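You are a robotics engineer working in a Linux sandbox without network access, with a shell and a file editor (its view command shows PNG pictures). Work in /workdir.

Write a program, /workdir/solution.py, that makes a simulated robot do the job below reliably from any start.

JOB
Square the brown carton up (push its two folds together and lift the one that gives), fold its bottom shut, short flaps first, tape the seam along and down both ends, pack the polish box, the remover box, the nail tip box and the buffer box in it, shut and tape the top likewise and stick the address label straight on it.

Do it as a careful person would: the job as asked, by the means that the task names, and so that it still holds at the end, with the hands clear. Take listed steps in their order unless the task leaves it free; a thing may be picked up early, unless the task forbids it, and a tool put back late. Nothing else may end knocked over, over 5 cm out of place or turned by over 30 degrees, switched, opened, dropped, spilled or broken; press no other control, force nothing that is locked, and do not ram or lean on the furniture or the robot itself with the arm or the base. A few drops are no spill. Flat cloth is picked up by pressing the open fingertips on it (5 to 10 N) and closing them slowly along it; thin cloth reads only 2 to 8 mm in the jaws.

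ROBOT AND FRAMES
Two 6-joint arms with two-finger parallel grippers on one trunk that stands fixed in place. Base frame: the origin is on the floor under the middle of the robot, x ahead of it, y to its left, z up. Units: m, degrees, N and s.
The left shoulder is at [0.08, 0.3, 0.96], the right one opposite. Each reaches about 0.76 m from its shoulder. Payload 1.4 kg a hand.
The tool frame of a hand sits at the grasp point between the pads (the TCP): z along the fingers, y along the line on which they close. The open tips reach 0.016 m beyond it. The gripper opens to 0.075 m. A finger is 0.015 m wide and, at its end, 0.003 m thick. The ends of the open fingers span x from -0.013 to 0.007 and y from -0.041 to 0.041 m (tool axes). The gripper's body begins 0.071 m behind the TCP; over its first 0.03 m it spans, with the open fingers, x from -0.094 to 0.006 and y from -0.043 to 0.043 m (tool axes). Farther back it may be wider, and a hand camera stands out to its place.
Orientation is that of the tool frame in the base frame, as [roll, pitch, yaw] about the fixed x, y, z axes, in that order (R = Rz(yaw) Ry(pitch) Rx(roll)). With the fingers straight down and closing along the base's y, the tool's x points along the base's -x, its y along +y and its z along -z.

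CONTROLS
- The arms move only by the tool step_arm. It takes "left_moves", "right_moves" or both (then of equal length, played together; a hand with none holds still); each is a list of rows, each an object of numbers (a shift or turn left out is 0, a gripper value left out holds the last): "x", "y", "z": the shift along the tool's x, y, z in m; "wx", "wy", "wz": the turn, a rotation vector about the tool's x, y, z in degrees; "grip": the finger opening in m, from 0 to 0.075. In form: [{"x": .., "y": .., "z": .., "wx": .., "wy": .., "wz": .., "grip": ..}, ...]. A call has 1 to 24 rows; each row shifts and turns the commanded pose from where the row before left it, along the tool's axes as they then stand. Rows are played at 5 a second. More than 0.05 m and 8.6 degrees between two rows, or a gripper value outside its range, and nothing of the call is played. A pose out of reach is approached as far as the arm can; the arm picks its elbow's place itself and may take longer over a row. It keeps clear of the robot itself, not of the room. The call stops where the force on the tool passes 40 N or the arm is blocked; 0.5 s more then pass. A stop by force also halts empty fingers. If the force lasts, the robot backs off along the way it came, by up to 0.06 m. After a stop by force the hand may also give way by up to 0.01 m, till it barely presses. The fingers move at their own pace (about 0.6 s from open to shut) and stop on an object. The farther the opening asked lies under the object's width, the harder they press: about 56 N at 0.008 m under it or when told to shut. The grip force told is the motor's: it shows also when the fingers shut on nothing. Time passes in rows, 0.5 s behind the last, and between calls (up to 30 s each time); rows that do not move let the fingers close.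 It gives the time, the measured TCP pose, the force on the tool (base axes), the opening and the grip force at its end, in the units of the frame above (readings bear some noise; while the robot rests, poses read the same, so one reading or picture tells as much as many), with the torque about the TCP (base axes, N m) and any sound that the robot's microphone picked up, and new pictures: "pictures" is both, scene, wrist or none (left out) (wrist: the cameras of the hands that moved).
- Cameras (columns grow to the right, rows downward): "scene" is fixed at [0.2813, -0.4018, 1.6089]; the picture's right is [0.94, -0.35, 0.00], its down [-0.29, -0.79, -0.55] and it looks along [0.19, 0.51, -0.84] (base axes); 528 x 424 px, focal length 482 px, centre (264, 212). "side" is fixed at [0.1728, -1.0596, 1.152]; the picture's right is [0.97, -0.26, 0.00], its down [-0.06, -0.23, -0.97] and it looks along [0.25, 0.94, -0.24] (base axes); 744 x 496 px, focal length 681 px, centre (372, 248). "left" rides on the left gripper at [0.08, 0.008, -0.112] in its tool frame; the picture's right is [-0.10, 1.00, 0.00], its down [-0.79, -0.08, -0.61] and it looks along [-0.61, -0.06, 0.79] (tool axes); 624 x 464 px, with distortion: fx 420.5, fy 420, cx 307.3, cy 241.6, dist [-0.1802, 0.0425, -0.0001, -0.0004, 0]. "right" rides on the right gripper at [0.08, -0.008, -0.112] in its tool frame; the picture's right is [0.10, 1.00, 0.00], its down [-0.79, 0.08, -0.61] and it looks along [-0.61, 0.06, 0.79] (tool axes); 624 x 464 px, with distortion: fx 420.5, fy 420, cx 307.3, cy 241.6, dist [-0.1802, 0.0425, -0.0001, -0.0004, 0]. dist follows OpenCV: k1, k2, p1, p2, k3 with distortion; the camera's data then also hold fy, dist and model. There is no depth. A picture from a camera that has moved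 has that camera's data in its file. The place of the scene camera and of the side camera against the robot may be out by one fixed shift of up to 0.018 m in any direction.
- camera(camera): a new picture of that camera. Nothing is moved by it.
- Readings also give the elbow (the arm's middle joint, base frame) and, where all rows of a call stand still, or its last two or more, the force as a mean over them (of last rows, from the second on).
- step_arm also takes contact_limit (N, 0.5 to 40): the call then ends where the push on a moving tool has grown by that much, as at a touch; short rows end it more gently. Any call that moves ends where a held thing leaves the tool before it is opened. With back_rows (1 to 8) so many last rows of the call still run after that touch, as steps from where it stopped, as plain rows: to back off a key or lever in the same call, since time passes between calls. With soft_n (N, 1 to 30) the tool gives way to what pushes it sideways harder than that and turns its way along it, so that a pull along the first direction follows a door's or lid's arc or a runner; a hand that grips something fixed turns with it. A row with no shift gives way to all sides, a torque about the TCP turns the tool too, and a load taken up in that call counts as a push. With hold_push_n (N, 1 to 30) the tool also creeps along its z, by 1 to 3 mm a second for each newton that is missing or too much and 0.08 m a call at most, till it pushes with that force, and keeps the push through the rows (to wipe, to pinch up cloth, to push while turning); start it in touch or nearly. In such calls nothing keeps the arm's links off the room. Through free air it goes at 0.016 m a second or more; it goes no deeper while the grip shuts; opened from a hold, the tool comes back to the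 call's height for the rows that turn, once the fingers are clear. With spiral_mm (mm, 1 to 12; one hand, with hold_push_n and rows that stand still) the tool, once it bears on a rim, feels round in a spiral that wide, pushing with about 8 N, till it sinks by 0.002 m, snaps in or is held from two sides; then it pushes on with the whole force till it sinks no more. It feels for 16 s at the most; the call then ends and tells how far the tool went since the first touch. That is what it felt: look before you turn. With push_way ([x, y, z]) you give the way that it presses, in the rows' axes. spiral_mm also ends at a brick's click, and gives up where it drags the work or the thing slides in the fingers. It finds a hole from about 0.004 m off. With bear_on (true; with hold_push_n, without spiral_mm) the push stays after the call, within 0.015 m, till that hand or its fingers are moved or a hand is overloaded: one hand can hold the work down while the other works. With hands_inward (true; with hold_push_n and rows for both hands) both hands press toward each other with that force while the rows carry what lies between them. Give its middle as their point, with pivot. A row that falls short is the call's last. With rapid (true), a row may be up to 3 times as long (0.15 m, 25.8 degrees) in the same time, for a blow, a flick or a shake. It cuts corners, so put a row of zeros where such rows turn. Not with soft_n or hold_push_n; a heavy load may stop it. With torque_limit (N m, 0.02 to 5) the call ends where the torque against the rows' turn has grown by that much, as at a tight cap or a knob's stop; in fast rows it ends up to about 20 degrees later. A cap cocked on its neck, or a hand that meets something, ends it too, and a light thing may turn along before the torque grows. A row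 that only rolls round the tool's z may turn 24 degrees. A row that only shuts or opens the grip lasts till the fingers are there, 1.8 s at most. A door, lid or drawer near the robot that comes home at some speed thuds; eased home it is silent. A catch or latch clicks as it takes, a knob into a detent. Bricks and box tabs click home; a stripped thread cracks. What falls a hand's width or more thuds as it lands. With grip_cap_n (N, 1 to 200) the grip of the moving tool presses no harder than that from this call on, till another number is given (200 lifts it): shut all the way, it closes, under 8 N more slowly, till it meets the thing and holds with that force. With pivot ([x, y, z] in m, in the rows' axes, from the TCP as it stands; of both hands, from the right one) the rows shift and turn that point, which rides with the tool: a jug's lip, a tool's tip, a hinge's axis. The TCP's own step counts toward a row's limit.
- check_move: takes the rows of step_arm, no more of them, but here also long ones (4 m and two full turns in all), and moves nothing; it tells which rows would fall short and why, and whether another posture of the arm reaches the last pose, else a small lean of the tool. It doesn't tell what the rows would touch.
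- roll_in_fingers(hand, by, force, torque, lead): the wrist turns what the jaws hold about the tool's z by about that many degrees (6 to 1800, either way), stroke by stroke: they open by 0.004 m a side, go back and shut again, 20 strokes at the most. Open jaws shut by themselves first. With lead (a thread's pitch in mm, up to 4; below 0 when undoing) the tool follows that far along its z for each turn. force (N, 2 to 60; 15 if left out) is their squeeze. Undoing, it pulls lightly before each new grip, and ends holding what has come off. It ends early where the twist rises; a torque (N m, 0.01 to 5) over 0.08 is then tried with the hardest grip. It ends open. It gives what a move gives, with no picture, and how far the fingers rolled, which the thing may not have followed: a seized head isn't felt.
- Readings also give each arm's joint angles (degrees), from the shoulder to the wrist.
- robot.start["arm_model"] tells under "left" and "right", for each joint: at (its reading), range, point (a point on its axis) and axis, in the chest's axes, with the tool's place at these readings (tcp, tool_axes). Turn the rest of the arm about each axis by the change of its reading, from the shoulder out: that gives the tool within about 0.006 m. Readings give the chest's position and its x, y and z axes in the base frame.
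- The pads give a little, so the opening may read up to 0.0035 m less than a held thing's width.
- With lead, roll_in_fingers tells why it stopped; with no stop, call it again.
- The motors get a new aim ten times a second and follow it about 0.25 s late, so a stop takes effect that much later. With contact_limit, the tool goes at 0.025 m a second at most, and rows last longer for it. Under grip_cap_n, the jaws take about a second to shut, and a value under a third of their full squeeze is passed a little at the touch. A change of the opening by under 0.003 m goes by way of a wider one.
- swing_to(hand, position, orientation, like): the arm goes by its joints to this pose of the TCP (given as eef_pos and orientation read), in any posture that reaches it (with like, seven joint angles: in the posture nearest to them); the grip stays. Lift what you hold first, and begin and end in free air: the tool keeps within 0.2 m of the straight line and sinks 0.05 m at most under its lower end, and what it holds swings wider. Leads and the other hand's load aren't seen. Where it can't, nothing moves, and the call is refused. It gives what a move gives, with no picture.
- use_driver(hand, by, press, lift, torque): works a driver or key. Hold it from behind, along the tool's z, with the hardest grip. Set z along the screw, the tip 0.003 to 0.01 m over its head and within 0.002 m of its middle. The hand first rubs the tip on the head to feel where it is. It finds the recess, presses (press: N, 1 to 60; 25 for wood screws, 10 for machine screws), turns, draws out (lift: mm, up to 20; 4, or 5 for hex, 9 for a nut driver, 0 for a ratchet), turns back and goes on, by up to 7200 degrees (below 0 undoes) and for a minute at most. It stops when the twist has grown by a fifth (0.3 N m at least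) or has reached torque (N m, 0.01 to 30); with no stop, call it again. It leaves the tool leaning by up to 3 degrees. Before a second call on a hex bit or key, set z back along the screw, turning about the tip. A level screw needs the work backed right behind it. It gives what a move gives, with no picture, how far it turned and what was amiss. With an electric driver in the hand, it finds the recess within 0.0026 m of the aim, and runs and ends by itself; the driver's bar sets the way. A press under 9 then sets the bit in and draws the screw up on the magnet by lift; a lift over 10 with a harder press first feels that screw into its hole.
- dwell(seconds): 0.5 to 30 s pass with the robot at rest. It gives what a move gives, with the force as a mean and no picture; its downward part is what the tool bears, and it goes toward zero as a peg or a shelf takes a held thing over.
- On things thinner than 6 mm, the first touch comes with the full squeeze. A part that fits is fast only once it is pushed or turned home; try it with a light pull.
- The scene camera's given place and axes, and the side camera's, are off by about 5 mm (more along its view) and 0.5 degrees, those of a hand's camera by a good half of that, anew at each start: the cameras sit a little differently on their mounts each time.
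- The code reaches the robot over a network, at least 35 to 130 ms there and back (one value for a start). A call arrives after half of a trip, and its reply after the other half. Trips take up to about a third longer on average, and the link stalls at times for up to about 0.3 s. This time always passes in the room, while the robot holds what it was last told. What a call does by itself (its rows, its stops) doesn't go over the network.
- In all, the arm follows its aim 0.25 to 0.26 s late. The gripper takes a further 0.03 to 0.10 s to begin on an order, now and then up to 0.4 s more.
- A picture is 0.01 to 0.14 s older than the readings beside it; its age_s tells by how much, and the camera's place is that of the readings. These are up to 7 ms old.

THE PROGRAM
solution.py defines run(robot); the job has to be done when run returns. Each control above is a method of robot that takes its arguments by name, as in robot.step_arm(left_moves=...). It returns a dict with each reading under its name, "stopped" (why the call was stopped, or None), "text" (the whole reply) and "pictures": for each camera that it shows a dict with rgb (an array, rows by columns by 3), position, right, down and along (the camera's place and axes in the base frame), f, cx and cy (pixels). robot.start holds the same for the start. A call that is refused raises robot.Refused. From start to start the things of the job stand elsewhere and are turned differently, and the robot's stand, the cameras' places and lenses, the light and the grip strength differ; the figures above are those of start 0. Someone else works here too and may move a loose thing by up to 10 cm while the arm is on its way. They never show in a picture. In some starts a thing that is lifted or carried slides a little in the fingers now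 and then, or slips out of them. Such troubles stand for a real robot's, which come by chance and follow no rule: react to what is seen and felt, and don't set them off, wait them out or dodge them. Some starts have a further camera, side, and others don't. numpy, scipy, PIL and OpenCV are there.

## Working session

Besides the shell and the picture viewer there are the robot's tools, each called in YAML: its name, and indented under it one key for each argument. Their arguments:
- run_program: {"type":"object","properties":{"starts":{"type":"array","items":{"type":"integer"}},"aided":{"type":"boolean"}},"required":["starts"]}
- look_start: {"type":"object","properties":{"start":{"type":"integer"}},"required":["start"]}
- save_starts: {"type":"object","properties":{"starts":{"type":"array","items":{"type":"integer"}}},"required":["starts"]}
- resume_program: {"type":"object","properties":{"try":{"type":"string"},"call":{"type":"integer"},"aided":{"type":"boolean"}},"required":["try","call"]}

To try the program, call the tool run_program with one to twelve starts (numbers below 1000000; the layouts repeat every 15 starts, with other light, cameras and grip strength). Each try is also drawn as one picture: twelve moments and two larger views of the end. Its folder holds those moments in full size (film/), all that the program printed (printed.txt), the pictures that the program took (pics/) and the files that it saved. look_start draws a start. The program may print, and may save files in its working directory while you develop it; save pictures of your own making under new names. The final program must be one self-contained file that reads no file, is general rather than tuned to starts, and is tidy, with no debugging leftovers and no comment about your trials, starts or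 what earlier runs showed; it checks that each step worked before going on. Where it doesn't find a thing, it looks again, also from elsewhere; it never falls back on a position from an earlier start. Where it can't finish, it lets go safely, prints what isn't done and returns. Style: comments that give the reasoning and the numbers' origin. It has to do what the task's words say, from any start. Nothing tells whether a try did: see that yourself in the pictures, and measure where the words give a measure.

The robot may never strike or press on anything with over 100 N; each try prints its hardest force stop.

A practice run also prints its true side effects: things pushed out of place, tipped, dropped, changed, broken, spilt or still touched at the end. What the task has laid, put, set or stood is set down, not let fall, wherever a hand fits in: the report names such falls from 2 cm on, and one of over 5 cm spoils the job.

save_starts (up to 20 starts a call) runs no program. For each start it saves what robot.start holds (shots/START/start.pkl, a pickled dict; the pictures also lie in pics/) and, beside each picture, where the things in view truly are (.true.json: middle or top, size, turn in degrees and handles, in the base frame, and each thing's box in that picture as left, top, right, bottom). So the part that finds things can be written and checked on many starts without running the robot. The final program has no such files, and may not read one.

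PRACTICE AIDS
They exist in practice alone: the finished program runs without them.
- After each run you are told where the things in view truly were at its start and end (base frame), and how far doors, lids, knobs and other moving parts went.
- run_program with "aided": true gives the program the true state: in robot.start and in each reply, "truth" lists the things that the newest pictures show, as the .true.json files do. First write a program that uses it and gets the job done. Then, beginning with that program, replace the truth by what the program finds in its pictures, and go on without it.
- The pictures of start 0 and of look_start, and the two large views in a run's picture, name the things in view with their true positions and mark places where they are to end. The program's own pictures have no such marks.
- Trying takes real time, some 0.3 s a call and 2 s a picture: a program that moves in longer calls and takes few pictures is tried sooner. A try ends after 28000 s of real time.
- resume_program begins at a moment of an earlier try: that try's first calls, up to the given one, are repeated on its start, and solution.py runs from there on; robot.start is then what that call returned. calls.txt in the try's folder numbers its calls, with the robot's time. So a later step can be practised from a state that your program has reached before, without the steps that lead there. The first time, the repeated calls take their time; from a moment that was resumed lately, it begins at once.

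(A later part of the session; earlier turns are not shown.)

View /workdir/v/a.png

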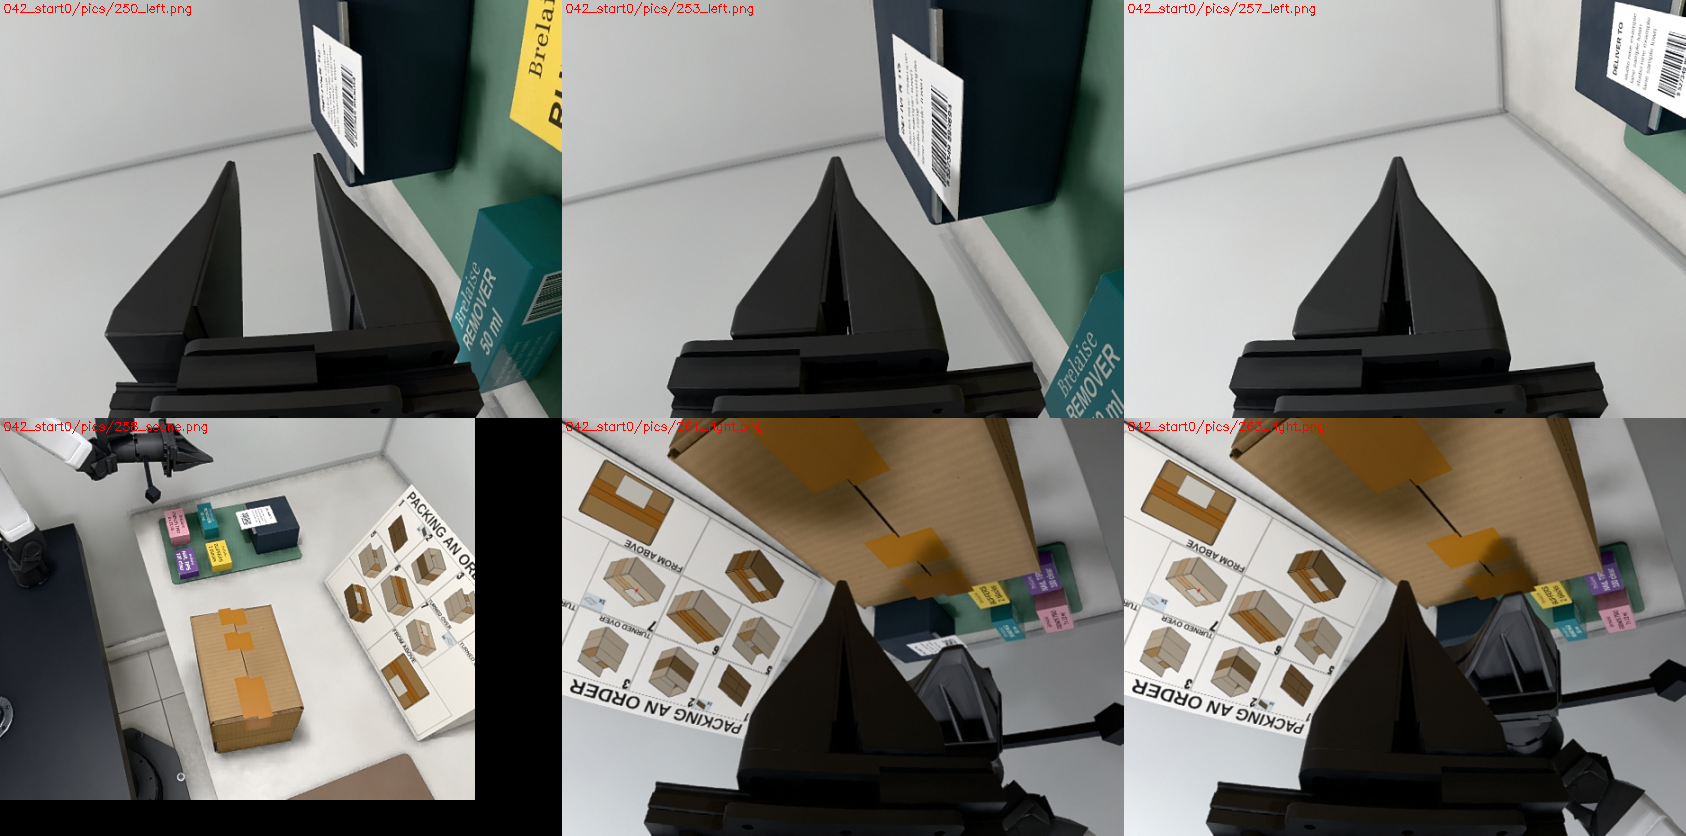

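```bash
cd /workdir; ls; ls dev
```

```text
__pycache__
dev
pics
runs
shots
solution.py
start0
v
all.py
base.py
bot0.py
bot1.py
cam.py
col.py
crop.py
e1.py
e10.py
e11.py
e12.py
e13.py
e14.py
e15.py
e2.py
e3.py
e4.py
e5.py
e6.py
e7.py
e8.py
e9.py
gun.py
last.sh
lay.py
mk.sh
mont.py
new.sh
off.py
tr.py
```

```bash
cd /workdir; cat dev/base.py dev/cam.py dev/bot1.py dev/col.py dev/tr.py dev/gun.py dev/mk.sh
```

```text
import math
import numpy as np
import cv2
from scipy.spatial.transform import Rotation as Rot

TABLE = 0.74
UP = np.array([0.0, 0.0, 1.0])
HANDS = ("left", "right")

def vec(*a):
    return np.array(a, float)

def unit(v):
    v = np.asarray(v, float)
    return v / np.linalg.norm(v)

def turn(axis, deg):
    return Rot.from_rotvec(unit(axis) * math.radians(deg)).as_matrix()

def pose(p, R=np.eye(3)):
    T = np.eye(4)
    T[:3, :3] = R
    T[:3, 3] = p
    return T

def inv(T):
    return pose(-T[:3, :3].T @ T[:3, 3], T[:3, :3].T)

def apply(T, p):
    return np.asarray(p, float) @ T[:3, :3].T + T[:3, 3]

def frame_zy(z, y):
    z = unit(z); y = unit(np.asarray(y, float) - z * np.dot(y, z))
    return np.column_stack([np.cross(y, z), y, z])

def frame_zx(z, x):
    z = unit(z); x = unit(np.asarray(x, float) - z * np.dot(x, z))
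    return np.column_stack([x, np.cross(z, x), z])

def angle_between(A, B):
    return math.degrees(np.linalg.norm(Rot.from_matrix(A[:3, :3].T @ B[:3, :3]).as_rotvec()))

def blend(A, B, s):
    w = Rot.from_matrix(A[:3, :3].T @ B[:3, :3]).as_rotvec()
    return pose(A[:3, 3] + s * (B[:3, 3] - A[:3, 3]), A[:3, :3] @ Rot.from_rotvec(w * s).as_matrix())

def wrap(a):
    return (a + 180.0) % 360.0 - 180.0

UPPER, FORE, FORE_BEND, WRIST_LINK = 0.264, 0.2523, 13.75, 0.074
WRIST_IN_TOOL = vec(-0.044, 0.0, -0.1662)
LIMITS = np.array([[-148, 173], [-88, 118], [2, 175], [-88, 88], [2, 178], [-118, 118]], float)

def joints_for(hand, T):
    """Joint angles (deg) or None where the wrist is out of reach."""
    s = 1.0 if hand == "left" else -1.0
    w = apply(T, WRIST_IN_TOOL) - vec(0.06, 0.3 * s, 0.96)
    a = math.atan2(w[1], w[0])
    e, n = vec(math.cos(a), math.sin(a), 0), vec(-math.sin(a), math.cos(a), 0)
    x, y, z = T[:3, 0], T[:3, 1], T[:3, 2]
    dip = math.atan2(-z[2], z @ e)
    side = math.asin(max(-1, min(1, z @ n)))
    r = w @ e - 0.02 - WRIST_LINK * math.cos(dip)
    h = w[2] + WRIST_LINK * math.sin(dip)
    d2 = r * r + h * h
    c = (d2 - UPPER ** 2 - FORE ** 2) / (2 * UPPER * FORE)
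    if abs(c) > 1:
        return None
    bend = math.acos(c)
    q2 = math.atan2(r, h) - math.atan2(FORE * math.sin(bend), UPPER + FORE * c)
    q2, q3 = math.degrees(q2), math.degrees(bend) + FORE_BEND
    q4 = wrap(math.degrees(dip) + 90 - q2 - q3)
    x0 = -math.sin(dip) * e - math.cos(dip) * UP
    roll = math.degrees(math.atan2(np.cross(x0, x) @ z, x0 @ x))
    return vec(-s * math.degrees(a), q2, q3, q4, 90 + s * math.degrees(side), -s * roll)

def read_pose(r, hand):
    return pose(r[hand + "_eef_pos"], Rot.from_euler("xyz", r[hand + "_orientation"], degrees=True).as_matrix())

class Shot:
    def __init__(self, pic):
        self.rgb = np.asarray(pic["rgb"]) if "rgb" in pic else None
        R = np.column_stack([pic["right"], pic["down"], pic["along"]]).astype(float)
        self.T = pose(pic["position"], Rot.from_matrix(R).as_matrix())
        self.f = vec(pic["f"], pic.get("fy", pic["f"]))
        self.c = vec(pic["cx"], pic["cy"])
        d = pic.get("dist")
        self.dist = np.zeros(5) if d is None else np.asarray(d, float)

    def project(self, P):
        q = apply(inv(self.T), P)
        x, y = q[..., 0] / q[..., 2], q[..., 1] / q[..., 2]
        k1, k2, p1, p2, k3 = self.dist
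        r2 = x * x + y * y
        g = 1 + r2 * (k1 + r2 * (k2 + r2 * k3))
        u = x * g + 2 * p1 * x * y + p2 * (r2 + 2 * x * x)
        v = y * g + p1 * (r2 + 2 * y * y) + 2 * p2 * x * y
        return np.stack([u, v], -1) * self.f + self.c

    def rays(self, px):
        px = np.asarray(px, float)
        K = np.array([[self.f[0], 0, self.c[0]], [0, self.f[1], self.c[1]], [0, 0, 1]])
        n = cv2.undistortPointsIter(px.reshape(-1, 1, 2), K, self.dist, None, None, (3, 20, 1e-6)).reshape(-1, 2)
        d = np.column_stack([n, np.ones(len(n))]) @ self.T[:3, :3].T
        return (d / np.linalg.norm(d, axis=1, keepdims=True)).reshape(px.shape[:-1] + (3,))

    def on_level(self, px, z):
        d, o = self.rays(px), self.T[:3, 3]
        return o + d * ((z - o[2]) / d[..., 2:3])

import pickle, json
np.set_printoptions(precision=4, suppress=True, linewidth=200)
TIP = vec(0, 0, 0.016)
def hand_axes(yaw, dip, roll=0.0):
    """Fingers point along heading yaw, dip degrees below level; roll about the fingers."""
    return turn(UP, yaw) @ turn((0, 1, 0), 90 + dip) @ turn(UP, roll)

def tip_pose(p, R, tip=TIP):
    return pose(np.asarray(p, float) - R @ tip, R)

def margin(h, T):
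    q = joints_for(h, T)
    if q is None: return -99
    lo = LIMITS[:, 0].copy(); lo[2] = 20
    return float(min((q - lo).min(), (LIMITS[:, 1] - q).min()))

class Bot:
    def __init__(self, robot):
        self.robot = robot
        self.r = robot.start
        self.cmd = {h: self.T(h) for h in HANDS}
        self.truth = {}
        self.note(self.r)
        self.n = 0
    def note(self, r):
        for t in r.get("truth") or []:
            self.truth[t["name"]] = dict(t, t=self.r["time"])
    def T(self, h):
        return read_pose(self.r, h)
    def path(self, left=None, right=None, step=0.03, deg=7, grip=None, hold=0, quiet=False, **kw):
        ways = {h: ([W] if isinstance(W, np.ndarray) and W.ndim == 2 else list(W)) for h, W in (("left", left), ("right", right)) if W is not None}
        m = max(len(W) for W in ways.values())
        seq = {h: [self.cmd[h]] for h in ways}
        for k in range(m):
            ends = {h: (seq[h][-1], W[min(k, len(W) - 1)]) for h, W in ways.items()}
            n = max(max(1, math.ceil(np.linalg.norm(B[:3, 3] - A[:3, 3]) / step), math.ceil(angle_between(A, B) / deg)) for A, B in ends.values())
            for h, (A, B) in ends.items():
                seq[h] += [blend(A, B, i / n) for i in range(1, n + 1)]
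        for h in seq:
            seq[h] += [seq[h][-1]] * hold
            mm = [margin(h, T) for T in seq[h][1:]]
            if min(mm) < 0: print("  !! reach", h, np.round(mm), joints_for(h, seq[h][1 + int(np.argmin(mm))]))
        total = len(seq[h]) - 1
        for a in range(0, total, 24):
            args = {}
            for h, S in seq.items():
                rows = []
                for i in range(a, min(a + 24, total)):
                    d = inv(S[i]) @ S[i + 1]
                    w = Rot.from_matrix(d[:3, :3]).as_rotvec(degrees=True)
                    rows.append(dict(x=d[0, 3], y=d[1, 3], z=d[2, 3], wx=w[0], wy=w[1], wz=w[2]))
                    self.cmd[h] = S[i + 1]
                g = grip.get(h) if isinstance(grip, dict) else grip
                if g is not None and a == 0:
                    rows[0]["grip"] = g
                args[h + "_moves"] = [{k: round(float(v), 6) for k, v in r.items()} for r in rows]
            self.r = self.robot.step_arm(**args, **kw)
            self.n += 1
            self.note(self.r)
            if self.r["stopped"] or "hold_push_n" in kw or "soft_n" in kw:
                for h in seq: self.cmd[h] = self.T(h)
            if self.r["stopped"]:
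                break
        if "held thing left" in (self.r["stopped"] or ""):
            k = a + int(self.r["stopped"].split("row ")[1].split()[0].strip(":"))
            return self.path(**{h: S[min(k, len(S) - 1):] for h, S in seq.items()}, step=step, deg=deg + 0.1, quiet=quiet, **kw)
        if not quiet or self.r["stopped"]:
            for h, S in seq.items():
                M, T = self.T(h), S[-1]
                print("#%d" % self.n, h[0].upper(), "t=%.0f" % self.r["time"], "tip", np.round(apply(M, TIP), 3), "err", np.round((M[:3, 3] - T[:3, 3]) * 1000, 0), "%.1fd" % angle_between(M, T), "F", self.r[h + "_ft_force"], "w %.4f" % self.r[h + "_gripper_width"], (self.r["stopped"] or "")[:70], self.r.get("sound") or "")
        return self.r
    def grip(self, h, w, **kw):
        return self.path(**{h: self.cmd[h]}, grip=w, **kw)
    def snap(self, cam, name=None):
        r = self.robot.camera(camera=cam)
        self.n += 1
        self.note(r)
        p = r["pictures"][cam]
        if name:
            pickle.dump(dict(pic=p, truth=r.get("truth"), read={k: v for k, v in self.r.items() if k != "pictures"}), open("s_%s_%s.pkl" % (name, cam), "wb"))
        return r
    def state(self, tag=""):
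        now = [t for t in self.truth.values() if t["t"] == self.r["time"]]
        s = " ".join("%s=%.0f" % ("".join(w[0] for w in t["name"].split()[2:]), t["now"]) for t in sorted(now, key=lambda t: t["name"].split()[::-1]) if "now" in t)
        c = self.truth.get("brown carton", {})
        print("   ", tag, s, "| carton", c.get("centre"), c.get("yaw"), c.get("tilt"), "" if c.get("t") == self.r["time"] else "(old)")

def chain(hand, q):
    """TCP pose, and a point and the axis of each joint."""
    s = 1.0 if hand == "left" else -1.0
    Y = vec(0, 1, 0)
    T = pose((0.06, 0.3 * s, 0.96)); pts = []; axes = []
    for shift, axis, a in (((0, 0, 0), -s * UP, q[0]), ((0.02, 0, 0), Y, q[1]), ((0, 0, UPPER), Y, q[2] - FORE_BEND), ((0, 0, FORE), Y, q[3] + FORE_BEND),
                           ((0, 0, WRIST_LINK), vec(-s, 0, 0), q[4] - 90), ((0, 0, 0), -s * UP, q[5])):
        T = T @ pose(shift, turn(axis, a))
        pts.append(T[:3, 3]); axes.append(T[:3, :3] @ axis)
    return T @ pose(-WRIST_IN_TOOL), np.array(pts), np.array(axes)

STIFF = vec(330, 330, 330, 14.3, 14.3, 11.5)
def pushing(hand, T, force, at=TIP):
    q = joints_for(hand, T)
    if q is None: return T
    _, pts, axes = chain(hand, q)
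    tau = np.einsum("ij,ij->i", axes, np.cross(apply(T, at) - pts, force))
    return chain(hand, q + np.degrees(tau / STIFF))[0]

def loads(b, h):
    q = np.delete(b.r[h + "_joint angles"], 2)
    T, pts, axes = chain(h, q)
    F = np.array(b.r.get(h + "_mean force", b.r[h + "_ft_force"]))
    tau = np.einsum("ij,ij->i", axes, np.cross(T[:3, 3] - pts, F) + b.r[h + "_wrist_torque"])
    print("      ", h, "F", F, "dq", np.round(joints_for(h, b.T(h)) - joints_for(h, b.cmd[h]), 1), "tau", np.round(tau, 2))

def body(hand, T, opening=0.0):
    """Balls (x, y, z, radius) that cover the hand, its camera and the arm; the fingertips are left out."""
    w = opening / 2
    balls = [(x, s * y, z, r) for s in (1, -1) for x, y, z, r in (
        (0.002, w + 0.004, -0.03, 0.005), (-0.045, w + 0.004, -0.036, 0.005), (0.0, 0.037, -0.077, 0.006), (-0.044, 0.037, -0.077, 0.006), (-0.088, 0.037, -0.072, 0.006), (-0.088, 0.037, -0.095, 0.006))]
    balls += [(-0.044, 0, -0.105, 0.034), (-0.044, 0, -0.135, 0.032), (-0.044, 0, -0.166, 0.034), (0.025, 0, -0.13, 0.008), (0.06, 0, -0.127, 0.008), (0.093, 0, -0.125, 0.018)]
    balls = np.array(balls)
    balls[:, :3] = apply(T, balls[:, :3])
    if joints_for(hand, T) is None: return balls
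    _, p, axes = chain(hand, joints_for(hand, T))
    out = np.cross(axes[3], unit(p[4] - p[3]))
    arm = [(*(p[4] - 0.06 * out), 0.04), (*p[3], 0.042)] + [(*(p[2] + s * (p[3] - p[2])), 0.036) for s in (0.2, 0.4, 0.6, 0.8)] + [(*p[2], 0.05)]
    return np.vstack([balls, arm])

def block(x0, x1, y0, y1, z0, z1, T=np.eye(4)):
    return inv(T @ pose(((x0 + x1) / 2, (y0 + y1) / 2, (z0 + z1) / 2))), vec(x1 - x0, y1 - y0, z1 - z0) / 2

def gap(balls, blocks):
    least = 1.0
    for back, half in blocks:
        d = np.abs(apply(back, balls[:, :3])) - half
        least = min(least, (np.linalg.norm(np.maximum(d, 0), axis=1) + np.minimum(d.max(1), 0) - balls[:, 3]).min())
    return least

STAND = [block(-0.2, 0.167, -0.48, 0.48, 0.81, 0.872), block(-0.1, 0.0, -0.05, 0.05, 0.8, 2)]

X, Y = vec(1, 0, 0), vec(0, 1, 0)
def true_carton(b):
    """Carton frame from the freshest truth: x toward the top, y toward the left wall, z toward the back wall."""
    model = {"left wall": (0, .107, 0), "right wall": (0, -.107, 0), "back wall": (0, 0, .077), "": (0, 0, -.077)}
    piv = {"%s %s flap" % (s, e): (k * x, y, z) for e, k in (("top", 1), ("bottom", -1)) for s, x, y, z in (("left", .0445, .107, 0), ("right", .0445, -.107, 0), ("front", .048, 0, -.077), ("back", .048, 0, .077))}
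    A, B = [], []
    for n, t in b.truth.items():
        if n.startswith("brown carton") and t["t"] >= b.r["time"] - 0.3:
            n = n[13:]
            if n in model: A.append(model[n]); B.append(t["centre"])
            if n in piv: A.append(piv[n]); B.append(t["pivot"])
    A, B = np.array(A), np.array(B)
    R = Rot.align_vectors(B - B.mean(0), A - A.mean(0))[0].as_matrix()
    return pose(B.mean(0) - R @ A.mean(0), R)

def moved(T, *d):
    return pose(T[:3, 3] + vec(*d), T[:3, :3])

def rim_frame(b):
    K = true_carton(b)
    s = np.sign(K[2, 0])
    y = K[:3, 1] * np.sign(K[1, 1])
    return pose(apply(K, (s * 0.048, 0, 0)), frame_zy(UP, y))

def apart(A, B):
    return (np.linalg.norm(A[:, None, :3] - B[None, :, :3], axis=2) - A[:, None, 3] - B[None, :, 3]).min()

ROLLER = vec(0.235, -0.032, 0)
def gun_pose(p, heading, phi):
    d = turn(UP, heading)[:, 0]
    g = -(math.cos(math.radians(phi)) * UP + math.sin(math.radians(phi)) * d)
    return tip_pose(p, frame_zx(np.cross(UP, d), g), ROLLER)
GUN = np.array([(x, 0, 0, 0.019) for x in (-0.045, -0.015, 0.015, 0.045)] + [(0.142 + 0.04 * math.cos(a), 0.029 + 0.04 * math.sin(a), z, 0.014) for a in np.arange(8) * math.pi / 4 for z in (-0.016, 0.016)]
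               + [(x, y, -0.024, 0.006) for x, y in ((0.08, -0.012), (0.12, -0.02), (0.16, -0.028), (0.2, -0.034))] + [(0.235, -0.032, z, 0.013) for z in (-0.016, 0, 0.016)])
def gun_balls(G):
    return np.column_stack([apply(G, GUN[:, :3]), GUN[:, 3]])

def loaded(hand, T, *loads):
    q = joints_for(hand, T)
    if q is None: return T
    _, pts, axes = chain(hand, q)
    tau = sum(np.einsum("ij,ij->i", axes, np.cross(apply(T, at) - pts, f)) for f, at in loads)
    return chain(hand, q + np.degrees(tau / STIFF))[0]
H = pose((-0.005, 0, -0.003), hand_axes(0, -33.5))
def gun_cmd(C, y, z, phi, fy=0, fz=0, x=0):
    T = C @ gun_pose((x, y, z), -90, phi) @ H
    return loaded("right", T, (UP * 4.7, apply(inv(H), (0.11, 0.015, 0))), (C[:3, :3] @ vec(0, fy, -fz), apply(inv(H), ROLLER)))
def gun_show(b, C, t):
    g = b.truth["red tape gun"]
    G = inv(C) @ b.T("right") @ inv(H)
    h = vec(*g["handles"][0]); t += " truex %.3f" % apply(inv(C), h + (vec(*g["centre"]) - h) * 2.5)[0]
    print("%s roller %s phi %.0f F %s w %.4f foot %s %s %s" % (t, apply(G, ROLLER).round(3), math.degrees(math.atan2(G[1, 0], -G[2, 0])), b.r.get("right_mean force"), b.r["right_gripper_width"], g["foot_top_z"][0], [k for k in b.truth if "tape" in k and "gun" not in k], b.r.get("sound") or ""))

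class Roll:
    def __init__(self, b, C): self.b, self.C, self.bias = b, C, np.zeros(3)
    def to(self, y, z, phi, fy=0, fz=0, x=0, step=0.005, show=True, hold=2):
        b, C = self.b, self.C
        b.path(right=gun_cmd(C, y + self.bias[1], z + self.bias[2], phi, fy, fz, x + self.bias[0]), quiet=True, step=step, hold=hold, deg=4)
        e = vec(x, y, z) - apply(inv(C) @ b.T("right") @ inv(H), ROLLER)
        if fy or fz:
            n = unit((0, fy, -fz)); e -= n * (e @ n)
        self.bias += 0.6 * e
        if show: gun_show(b, C, "%.3f %.3f" % (y, z))
#!/bin/bash
cd /workdir; cat dev/base.py dev/cam.py dev/bot1.py dev/col.py dev/tr.py dev/gun.py "$@" > solution.py; python3 -m py_compile solution.py
```

```bash
cd /workdir; for f in runs/011_start0/solution.py; do echo "=== $f"; sed -n '/^def run/,$p' $f; done; for f in dev/e2.py dev/e6.py dev/e8.py dev/e7.py dev/e10.py dev/e11.py; do echo "=== $f"; cat $f; done
```

```text
=== runs/011_start0/solution.py
def run(robot):
    b = Bot(robot)
    C = pose((0.474, 0.010, TABLE), turn(UP, 0))   # x: tube axis, y: length
    X = vec(1, 0, 0)
    def L(y, z, lean, f=0, d=0): return pushing("left", C @ tip_pose((0, y, z), turn(X, -lean) @ hand_axes(0, 84)), C[:3, :3] @ vec(0, -f, -d))
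    def R(y, z, lean, f=0): return pushing("right", C @ tip_pose((0, y, z), turn(X, lean) @ hand_axes(0, 84 - 100 * max(0, z - 0.02))), C[:3, :3] @ vec(0, f, 0))
    def at(h): return apply(inv(C), apply(b.T(h), TIP))
    b.cmd = dict(left=L(0.106, 0, 28, 26, 2), right=R(-0.258, 0.014, -3, 26))
    def arc(a, s, f, r=0.15): return R(s - 0.108 - r * math.cos(math.radians(a)), r * math.sin(math.radians(a)) - 0.003, -3 - a * 0.1, f)
    print(at("left"), at("right"))
    for a, f in ((6.5, 26), (8, 26), (10, 24), (12, 22), (15, 18), (20, 14), (25, 11), (30, 8), (40, 6), (50, 5), (60, 4), (75, 3.5), (90, 3)):
        b.path(right=arc(a, 0, f), left=L(0.106, 0.0, 28, f, 2), step=0.012, hold=2, quiet=True)
        print(a, f, at("left"), at("right"), b.r["left_mean force"], b.r["right_mean force"], b.truth["brown carton left wall"]["now"], b.truth["brown carton"]["tilt"])
        if b.truth["brown carton left wall"]["now"] < 3: break
=== dev/e2.py

def run(robot):
    b = Bot(robot)
    C = pose((0.474, 0.010, TABLE), turn(UP, 0))   # x: tube axis, y: length
    X = vec(1, 0, 0)
    def L(y, z, lean, f=0, d=0): return pushing("left", C @ tip_pose((0, y, z), turn(X, -lean) @ hand_axes(0, 84)), C[:3, :3] @ vec(0, -f, -d))
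    def R(y, z, lean, f=0): return pushing("right", C @ tip_pose((0, y, z), turn(X, lean) @ hand_axes(0, 84 - 100 * max(0, z - 0.02))), C[:3, :3] @ vec(0, f, 0))
    def arc(a, s, f, r=0.15): return R(s - 0.108 - r * math.cos(math.radians(a)), r * math.sin(math.radians(a)) - 0.003, -3 - a * 0.1, f)
    AT = vec(0, 0.006, -0.006)
    def over(a, s, lean, fy, fz, lift=0): return pushing("right", C @ tip_pose((0, s - 0.105 - 0.15 * math.cos(math.radians(a)), 0.15 * math.sin(math.radians(a)) + 0.003 + lift), turn(X, -lean) @ hand_axes(0, 55), AT), vec(0, fy, -fz), AT)
    b.cmd = dict(left=L(0.106, 0, 28, 3, 2), right=arc(90, 0, 3))
    def show(t): print(t, b.r.get("right_mean force"), b.truth["brown carton left wall"]["now"], b.truth["brown carton"]["tilt"], b.truth["brown carton"]["centre"], b.truth["brown carton"]["yaw"], apply(b.T("right"), AT))
    s = -0.13
    b.path(right=arc(90, s, 3), left=L(0.106 + s, 0.002, 35, 3), step=0.012, hold=2, quiet=True); show("shift")
    b.path(right=over(90, s, 25, 3, 2), step=0.012, hold=2, quiet=True); show("deeper")
    b.path(right=over(95, s, 60, 3, 5), step=0.012, hold=2, quiet=True); show("lean")
    b.snap("side")
    b.path(right=over(95, s, 60, 2.5, 8), step=0.012, hold=2, quiet=True); show("press")
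    b.path(left=[L(0.106 + s + 0.04, 0.02, 30), L(0.2, 0.15, 30)], quiet=True); show("left off")
    b.path(right=[over(a, s, 60, 0.5, 5) for a in np.linspace(105, 150, 6)], step=0.012, hold=2, quiet=True); show("at 150")
    b.snap("side")
    b.path(right=[over(a, s, 60, 0, 1) for a in np.linspace(150, 95, 6)] + [over(85, s, 50, 0, 0, 0.05)], step=0.012, hold=2, quiet=True); show("released")
    b.r = robot.dwell(seconds=5); b.note(b.r); show("dwell")
=== dev/e6.py

def run(robot):
    b = Bot(robot)
    def show(t):
        K = true_carton(b)
        w = [t["now"] for n, t in b.truth.items() if n.endswith("t wall") and t["t"] == b.r["time"]]
        print(t, K[:3, 3], "pitch %.0f" % math.degrees(math.atan2(-K[2, 0], K[0, 0])), w[:1], b.r.get("left_mean force"), apply(inv(K), [apply(b.T(h), TIP) for h in HANDS]).ravel())
    def both(p, d, out=0, f=0, a=0):
        return {h: pushing(h, tip_pose(p + s * Y * (0.1085 + 0.001 + out) - s * 0.006 * (turn(Y, a) @ UP), turn(Y, d - 90) @ turn(X, -s * 40) @ hand_axes(0, 90)), -s * Y * f) for h, s in (("left", 1), ("right", -1))}
    def go(ws, **k): b.path(left=[w["left"] for w in ws], right=[w["right"] for w in ws], quiet=True, **k)
    A, B = 0.155, 0.072
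    p = vec(0.476 + 0.123 - A, -0.132, 0.74 + B)
    go([both(p + UP * 0.13, 65, 0.03), both(p, 70, 0.025)], grip=0.0)
    go([both(p, 70), both(p, 70, 0, 11)], step=0.008, hold=3); show("squeezed")
    q = vec(0.44, -0.062, 0.74 + 0.18)
    go([both(p + UP * 0.03, 70, 0, 11), both(q, 43, 0, 11, 45)], step=0.01, deg=4, hold=3); show("up")
    go([dict(both(q, 43, 0, 11, 70), right=both(q, 88, 0, 11, 70)["right"])], step=0.008, deg=4, hold=3); show("right")
    go([both(q, 88, 0, 11, 90)], step=0.008, deg=4, hold=3); show("left")
    q[2] = 0.74 + 0.154
    go([both(q, 88, 0, 11, 90)], step=0.008, deg=4, hold=3); show("down")
    go([both(q, 88, a=90), both(q, 88, 0.03)], step=0.008, hold=2); show("free"); b.state()
    K = true_carton(b); assert K[2, 0] < -0.9
    go([both(q + UP * 0.08, 70, 0.05)])
    P = {}
    for h in HANDS:
        t = b.truth["brown carton %s bottom flap" % h]
        ax = vec(*t["axis"]); ax *= np.sign(ax[0])
        P[h] = tip_pose(vec(*t["pivot"]) + UP * 0.045, hand_axes(math.degrees(math.atan2(ax[1], ax[0])), 58))
    go([{h: moved(P[h], 0, 0, 0.05) for h in HANDS}, P], grip=0.05, step=0.015)
    go([P], grip=0.0); b.state("pinched"); print(b.r["left_gripper_width"], b.r["right_gripper_width"])
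    c = vec(0.45, -0.06, 0.74 + 0.1685)
    def fold(a, w=0.0035, lean=0, r=0.045, back=0):
        t = math.radians(a)
        return {h: tip_pose(c + s * Y * (0.105 - r * math.sin(t) + (0.0035 + back) * math.cos(t)) + UP * (r * math.cos(t) + (0.0035 + back) * math.sin(t)), turn(X, -s * lean) @ hand_axes(0, 58), vec(0, s * w / 2, 0.016)) for h, s in (("left", 1), ("right", -1))}
    go([fold(0)], step=0.01, hold=2); b.state("square")
    b.snap("side")
    go([fold(10, 0.04, 5)], grip=0.04, step=0.01, hold=2); b.state("opened")
    prev = 10
    for top in (30, 60, 90, 120, 145):
        go([fold(a, 0.04, min(25, a / 2)) for a in np.linspace(prev, top, 4)], step=0.01, hold=3); b.state("at %d %s" % (top, b.r.get("right_mean force")))
        prev = top
    b.snap("side")
    go([fold(a, 0.04, 25) for a in np.linspace(top, 60, 6)] + [fold(60, 0.04, 25, back=0.05)], step=0.012, hold=3); b.state("rel")
    b.snap("side"); b.snap("scene")
=== dev/e8.py

def run(robot):
    b = Bot(robot)
    C = rim_frame(b)
    def go(ws, **k): b.path(left=[w["left"] for w in ws], right=[w["right"] for w in ws], quiet=True, **k)
    def at(w, z, f=0, out=0.004):
        return {h: pushing(h, C @ tip_pose((0, s * (0.1085 + out - w / 2), z), hand_axes(0, 66)), vec(0, 0, -f)) for h, s in (("left", 1), ("right", -1))}
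    go([at(0.05, 0.06)], grip=0.05)
    go([at(0.05, 0.0, 2), at(0.05, -0.04, 3)], step=0.008, hold=3); b.state("down")
    b.snap("side")
    for w in (0.04, 0.03, 0.02, 0.012):
        go([at(w, -0.04, 2, 0)], grip=w, hold=3, grip_cap_n=20); b.state("w %.3f %.4f %.1f" % (w, b.r["left_gripper_width"], b.r["left_grasp_force"]))
    b.snap("side")
    go([at(0.05, -0.04)], grip=0.05, hold=3, grip_cap_n=200); b.state("open")
    go([at(0.05, 0.06)], step=0.01, hold=3); b.state("up")
    b.snap("side"); print(rim_frame(b))
=== dev/e7.py

def run(robot):
    b = Bot(robot)
    C = rim_frame(b)
    def go(ws, **k): 
        if len(ws[0]) == 2: print("  apart %.3f" % min(apart(body("left", w["left"]), body("right", w["right"])) for w in ws))
        b.path(**{h: [w[h] for w in ws] for h in ws[0]}, quiet=True, **k)
    R = dict(left=hand_axes(-90, 40), right=hand_axes(90, 40))
    def pinch(C, a=0, up=0, hands=HANDS):
        return {h: C @ pose((s * 0.077, 0, up), turn(Y, -s * a)) @ tip_pose((0, -s * 0.04, 0.04), R[h]) for h, s in (("left", -1), ("right", 1)) if h in hands}
    def fold(a, f=0, r=0.055, back=0, w=0.03):
        t = math.radians(a); o = {}
        for h, s in (("left", -1), ("right", 1)):
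            n = vec(s * math.cos(t), 0, math.sin(t))
            p = vec(s * (0.077 - r * math.sin(t)), -s * 0.02, r * math.cos(t)) + n * (0.002 + back)
            o[h] = pushing(h, C @ tip_pose(p, R[h] @ turn(UP, min(a / 2, 20)), vec(0.004, -w / 2, 0.016)), -f * C[:3, :3] @ n)
        return o
    go([{"right": moved(b.cmd["right"], 0, -0.08, 0.03), "left": moved(b.cmd["left"], 0, 0, 0.04)}], grip=0.045)
    go([pinch(C, up=0.06, hands=["left"]), pinch(C, hands=["left"])], step=0.015)
    b.grip("left", 0.0); b.state("pinched")
    C = pose((0.40, -0.06, 0.912), turn(UP, -6))
    go([pinch(C, up=0.002, hands=["left"])], step=0.01); b.state("moved")
    go([pinch(C, up=0.06, hands=["right"]), pinch(C, hands=["right"])], step=0.015)
    b.grip("right", 0.0); b.state("pinched")
    for a in (10, 20, 30):
        go([pinch(C, a)], hold=2); b.state("turned %d %s" % (a, b.r["left_wrist_torque"]))
    b.snap("side")
    go([fold(25, 1)], grip=0.03, hold=2); b.state("opened")
    prev = 25
    for top, f in ((45, 2), (65, 3), (90, 4), (91, 8)):
        go([fold(a, f) for a in np.linspace(prev, top, 4)[1:]], step=0.01, hold=3); b.state("at %d %s %s" % (top, b.r.get("left_mean force"), b.r.get("right_mean force")))
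        prev = top
    b.snap("side"); robot.dwell(seconds=4); print(rim_frame(b))
    go([fold(a) for a in np.linspace(top, 45, 4)] + [fold(45, back=0.03)], step=0.012, hold=3); b.state("rel")
    b.snap("side"); print(rim_frame(b))
=== dev/e10.py

def run(robot):
    b = Bot(robot)
    C = pose((0.40, -0.06, 0.912), turn(UP, -6))
    def pinch(a): return C @ pose((0.077, 0, 0), turn(Y, -a)) @ tip_pose((0, -0.04, 0.04), hand_axes(90, 40))
    def L(x, z, fx=0, fz=0, y=0.05): return pushing("left", C @ tip_pose((x, y, z), hand_axes(-25, 35)), C[:3, :3] @ vec(fx, 0, -fz))
    def arc(a, f, r=0.058):
        t = math.radians(a); return L(-0.077 + r * math.sin(t) - 0.004 * math.cos(t), r * math.cos(t) + 0.008 * math.sin(t), f * math.cos(t), f * math.sin(t))
    def R(x, z, lean, fx, fz, w=0.03): return pushing("right", C @ tip_pose((0.077 - x, -0.04, z), turn(Y, -max(lean, 0)) @ hand_axes(90, 40) @ turn(UP, max(-lean, 0)), vec(0.004, -w / 2, 0.016)), C[:3, :3] @ vec(-fx, 0, -fz))
    def show(t): b.state("%s %s %s apart %.3f" % (t, b.r.get("left_mean force"), b.r.get("right_mean force"), apart(body("left", b.T("left")), body("right", b.T("right")))))
    b.path(left=[b.cmd["left"]] * 3 + [moved(b.cmd["left"], 0, 0, 0.06)], grip=0.045, quiet=True)
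    b.path(left=[L(-0.1, 0.1), L(-0.1, 0.058)], grip=0.0, quiet=True); show("ready")
    b.path(left=[arc(0, 5), arc(15, 6), arc(30, 6)], step=0.01, hold=2, quiet=True); show("30")
    b.path(left=[arc(a, 6) for a in (45, 60, 75, 90)] + [arc(90, 12)], step=0.01, hold=2, quiet=True); show("90")
    b.path(right=[pinch(a) for a in (15, 30, 45, 55)], hold=2, quiet=True); show("turned")
    b.snap("side")
    b.path(right=R(0.044, 0.03, 30, 3, 5), grip=0.03, hold=2, quiet=True); show("opened")
    b.path(right=[R(0.052, 0.02, 0, 2, 6), R(0.052, 0.002, -10, 0, 12)], step=0.01, hold=2, quiet=True); show("down")
    b.snap("side")
    b.path(left=[arc(90, 5), L(0.012, 0.008, 3, 5), L(0.012, 0.008, 0, 14)], step=0.008, hold=2, quiet=True); show("over")
    b.path(right=R(0.05, 0.08, 0, 0, 0), step=0.015, hold=2, quiet=True); show("off")
    b.snap("side"); print(rim_frame(b)); print(repr(b.cmd))
=== dev/e11.py

def run(robot):
    b = Bot(robot)
    C = pose((0.40, -0.06, 0.912), turn(UP, -6))
    def L(x, z, fx=0, fz=0, y=0.05): return pushing("left", C @ tip_pose((x, y, z), hand_axes(-25, 35)), C[:3, :3] @ vec(fx, 0, -fz))
    AT = vec(0.007, 0, -0.009)
    def R(a, f, p, out=0):
        t = math.radians(a); e = vec(-math.sin(t), 0, math.cos(t)); n = vec(-math.cos(t), 0, -math.sin(t))
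        lift = max(0, 0.025 * math.sin(t - math.radians(45)))
        return pushing("right", C @ tip_pose(vec(0.08, -0.01, 0) + e * (0.075 + out) - n * (lift + 0.0015), hand_axes(25, 45), AT), C[:3, :3] @ (f * n - p * e), AT)
    def show(t): b.state("%s %s %s apart %.3f" % (t, b.r.get("left_mean force"), b.r.get("right_mean force"), apart(body("left", b.T("left")), body("right", b.T("right")))))
    b.cmd["left"] = L(-0.019, 0.008, 0, 12)
    b.path(right=[b.cmd["right"]] * 3 + [moved(b.cmd["right"], 0, 0, 0.06)], grip=0.045, quiet=True)
    b.path(right=[R(0, 0, 0, 0.03), R(0, 0, 3)], grip=0.0, quiet=True, hold=2); show("ready")
    prev = 0
    for a, f, p in ((15, 4, 4), (35, 4, 3), (60, 5, 1), (90, 9, 0)):
        b.path(right=[R(t, f, p) for t in np.linspace(prev, a, 4)[1:]], left=L(-0.019, 0.008, 3 * math.cos(math.radians(a)), 12), step=0.01, hold=2, quiet=True); show(a)
        prev = a
    b.snap("side")
    b.path(left=[L(-0.019, 0.008, 0, 5), L(0.015, 0.008, 3, 5), L(0.015, 0.008, 0, 16)], step=0.008, hold=2, quiet=True); show("over")
    b.path(right=moved(R(90, 0, 0), -0.02, -0.05, 0.08), step=0.015, hold=2, quiet=True); show("off")
    b.snap("side"); b.snap("right"); print(rim_frame(b)); print(repr(b.cmd))
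```

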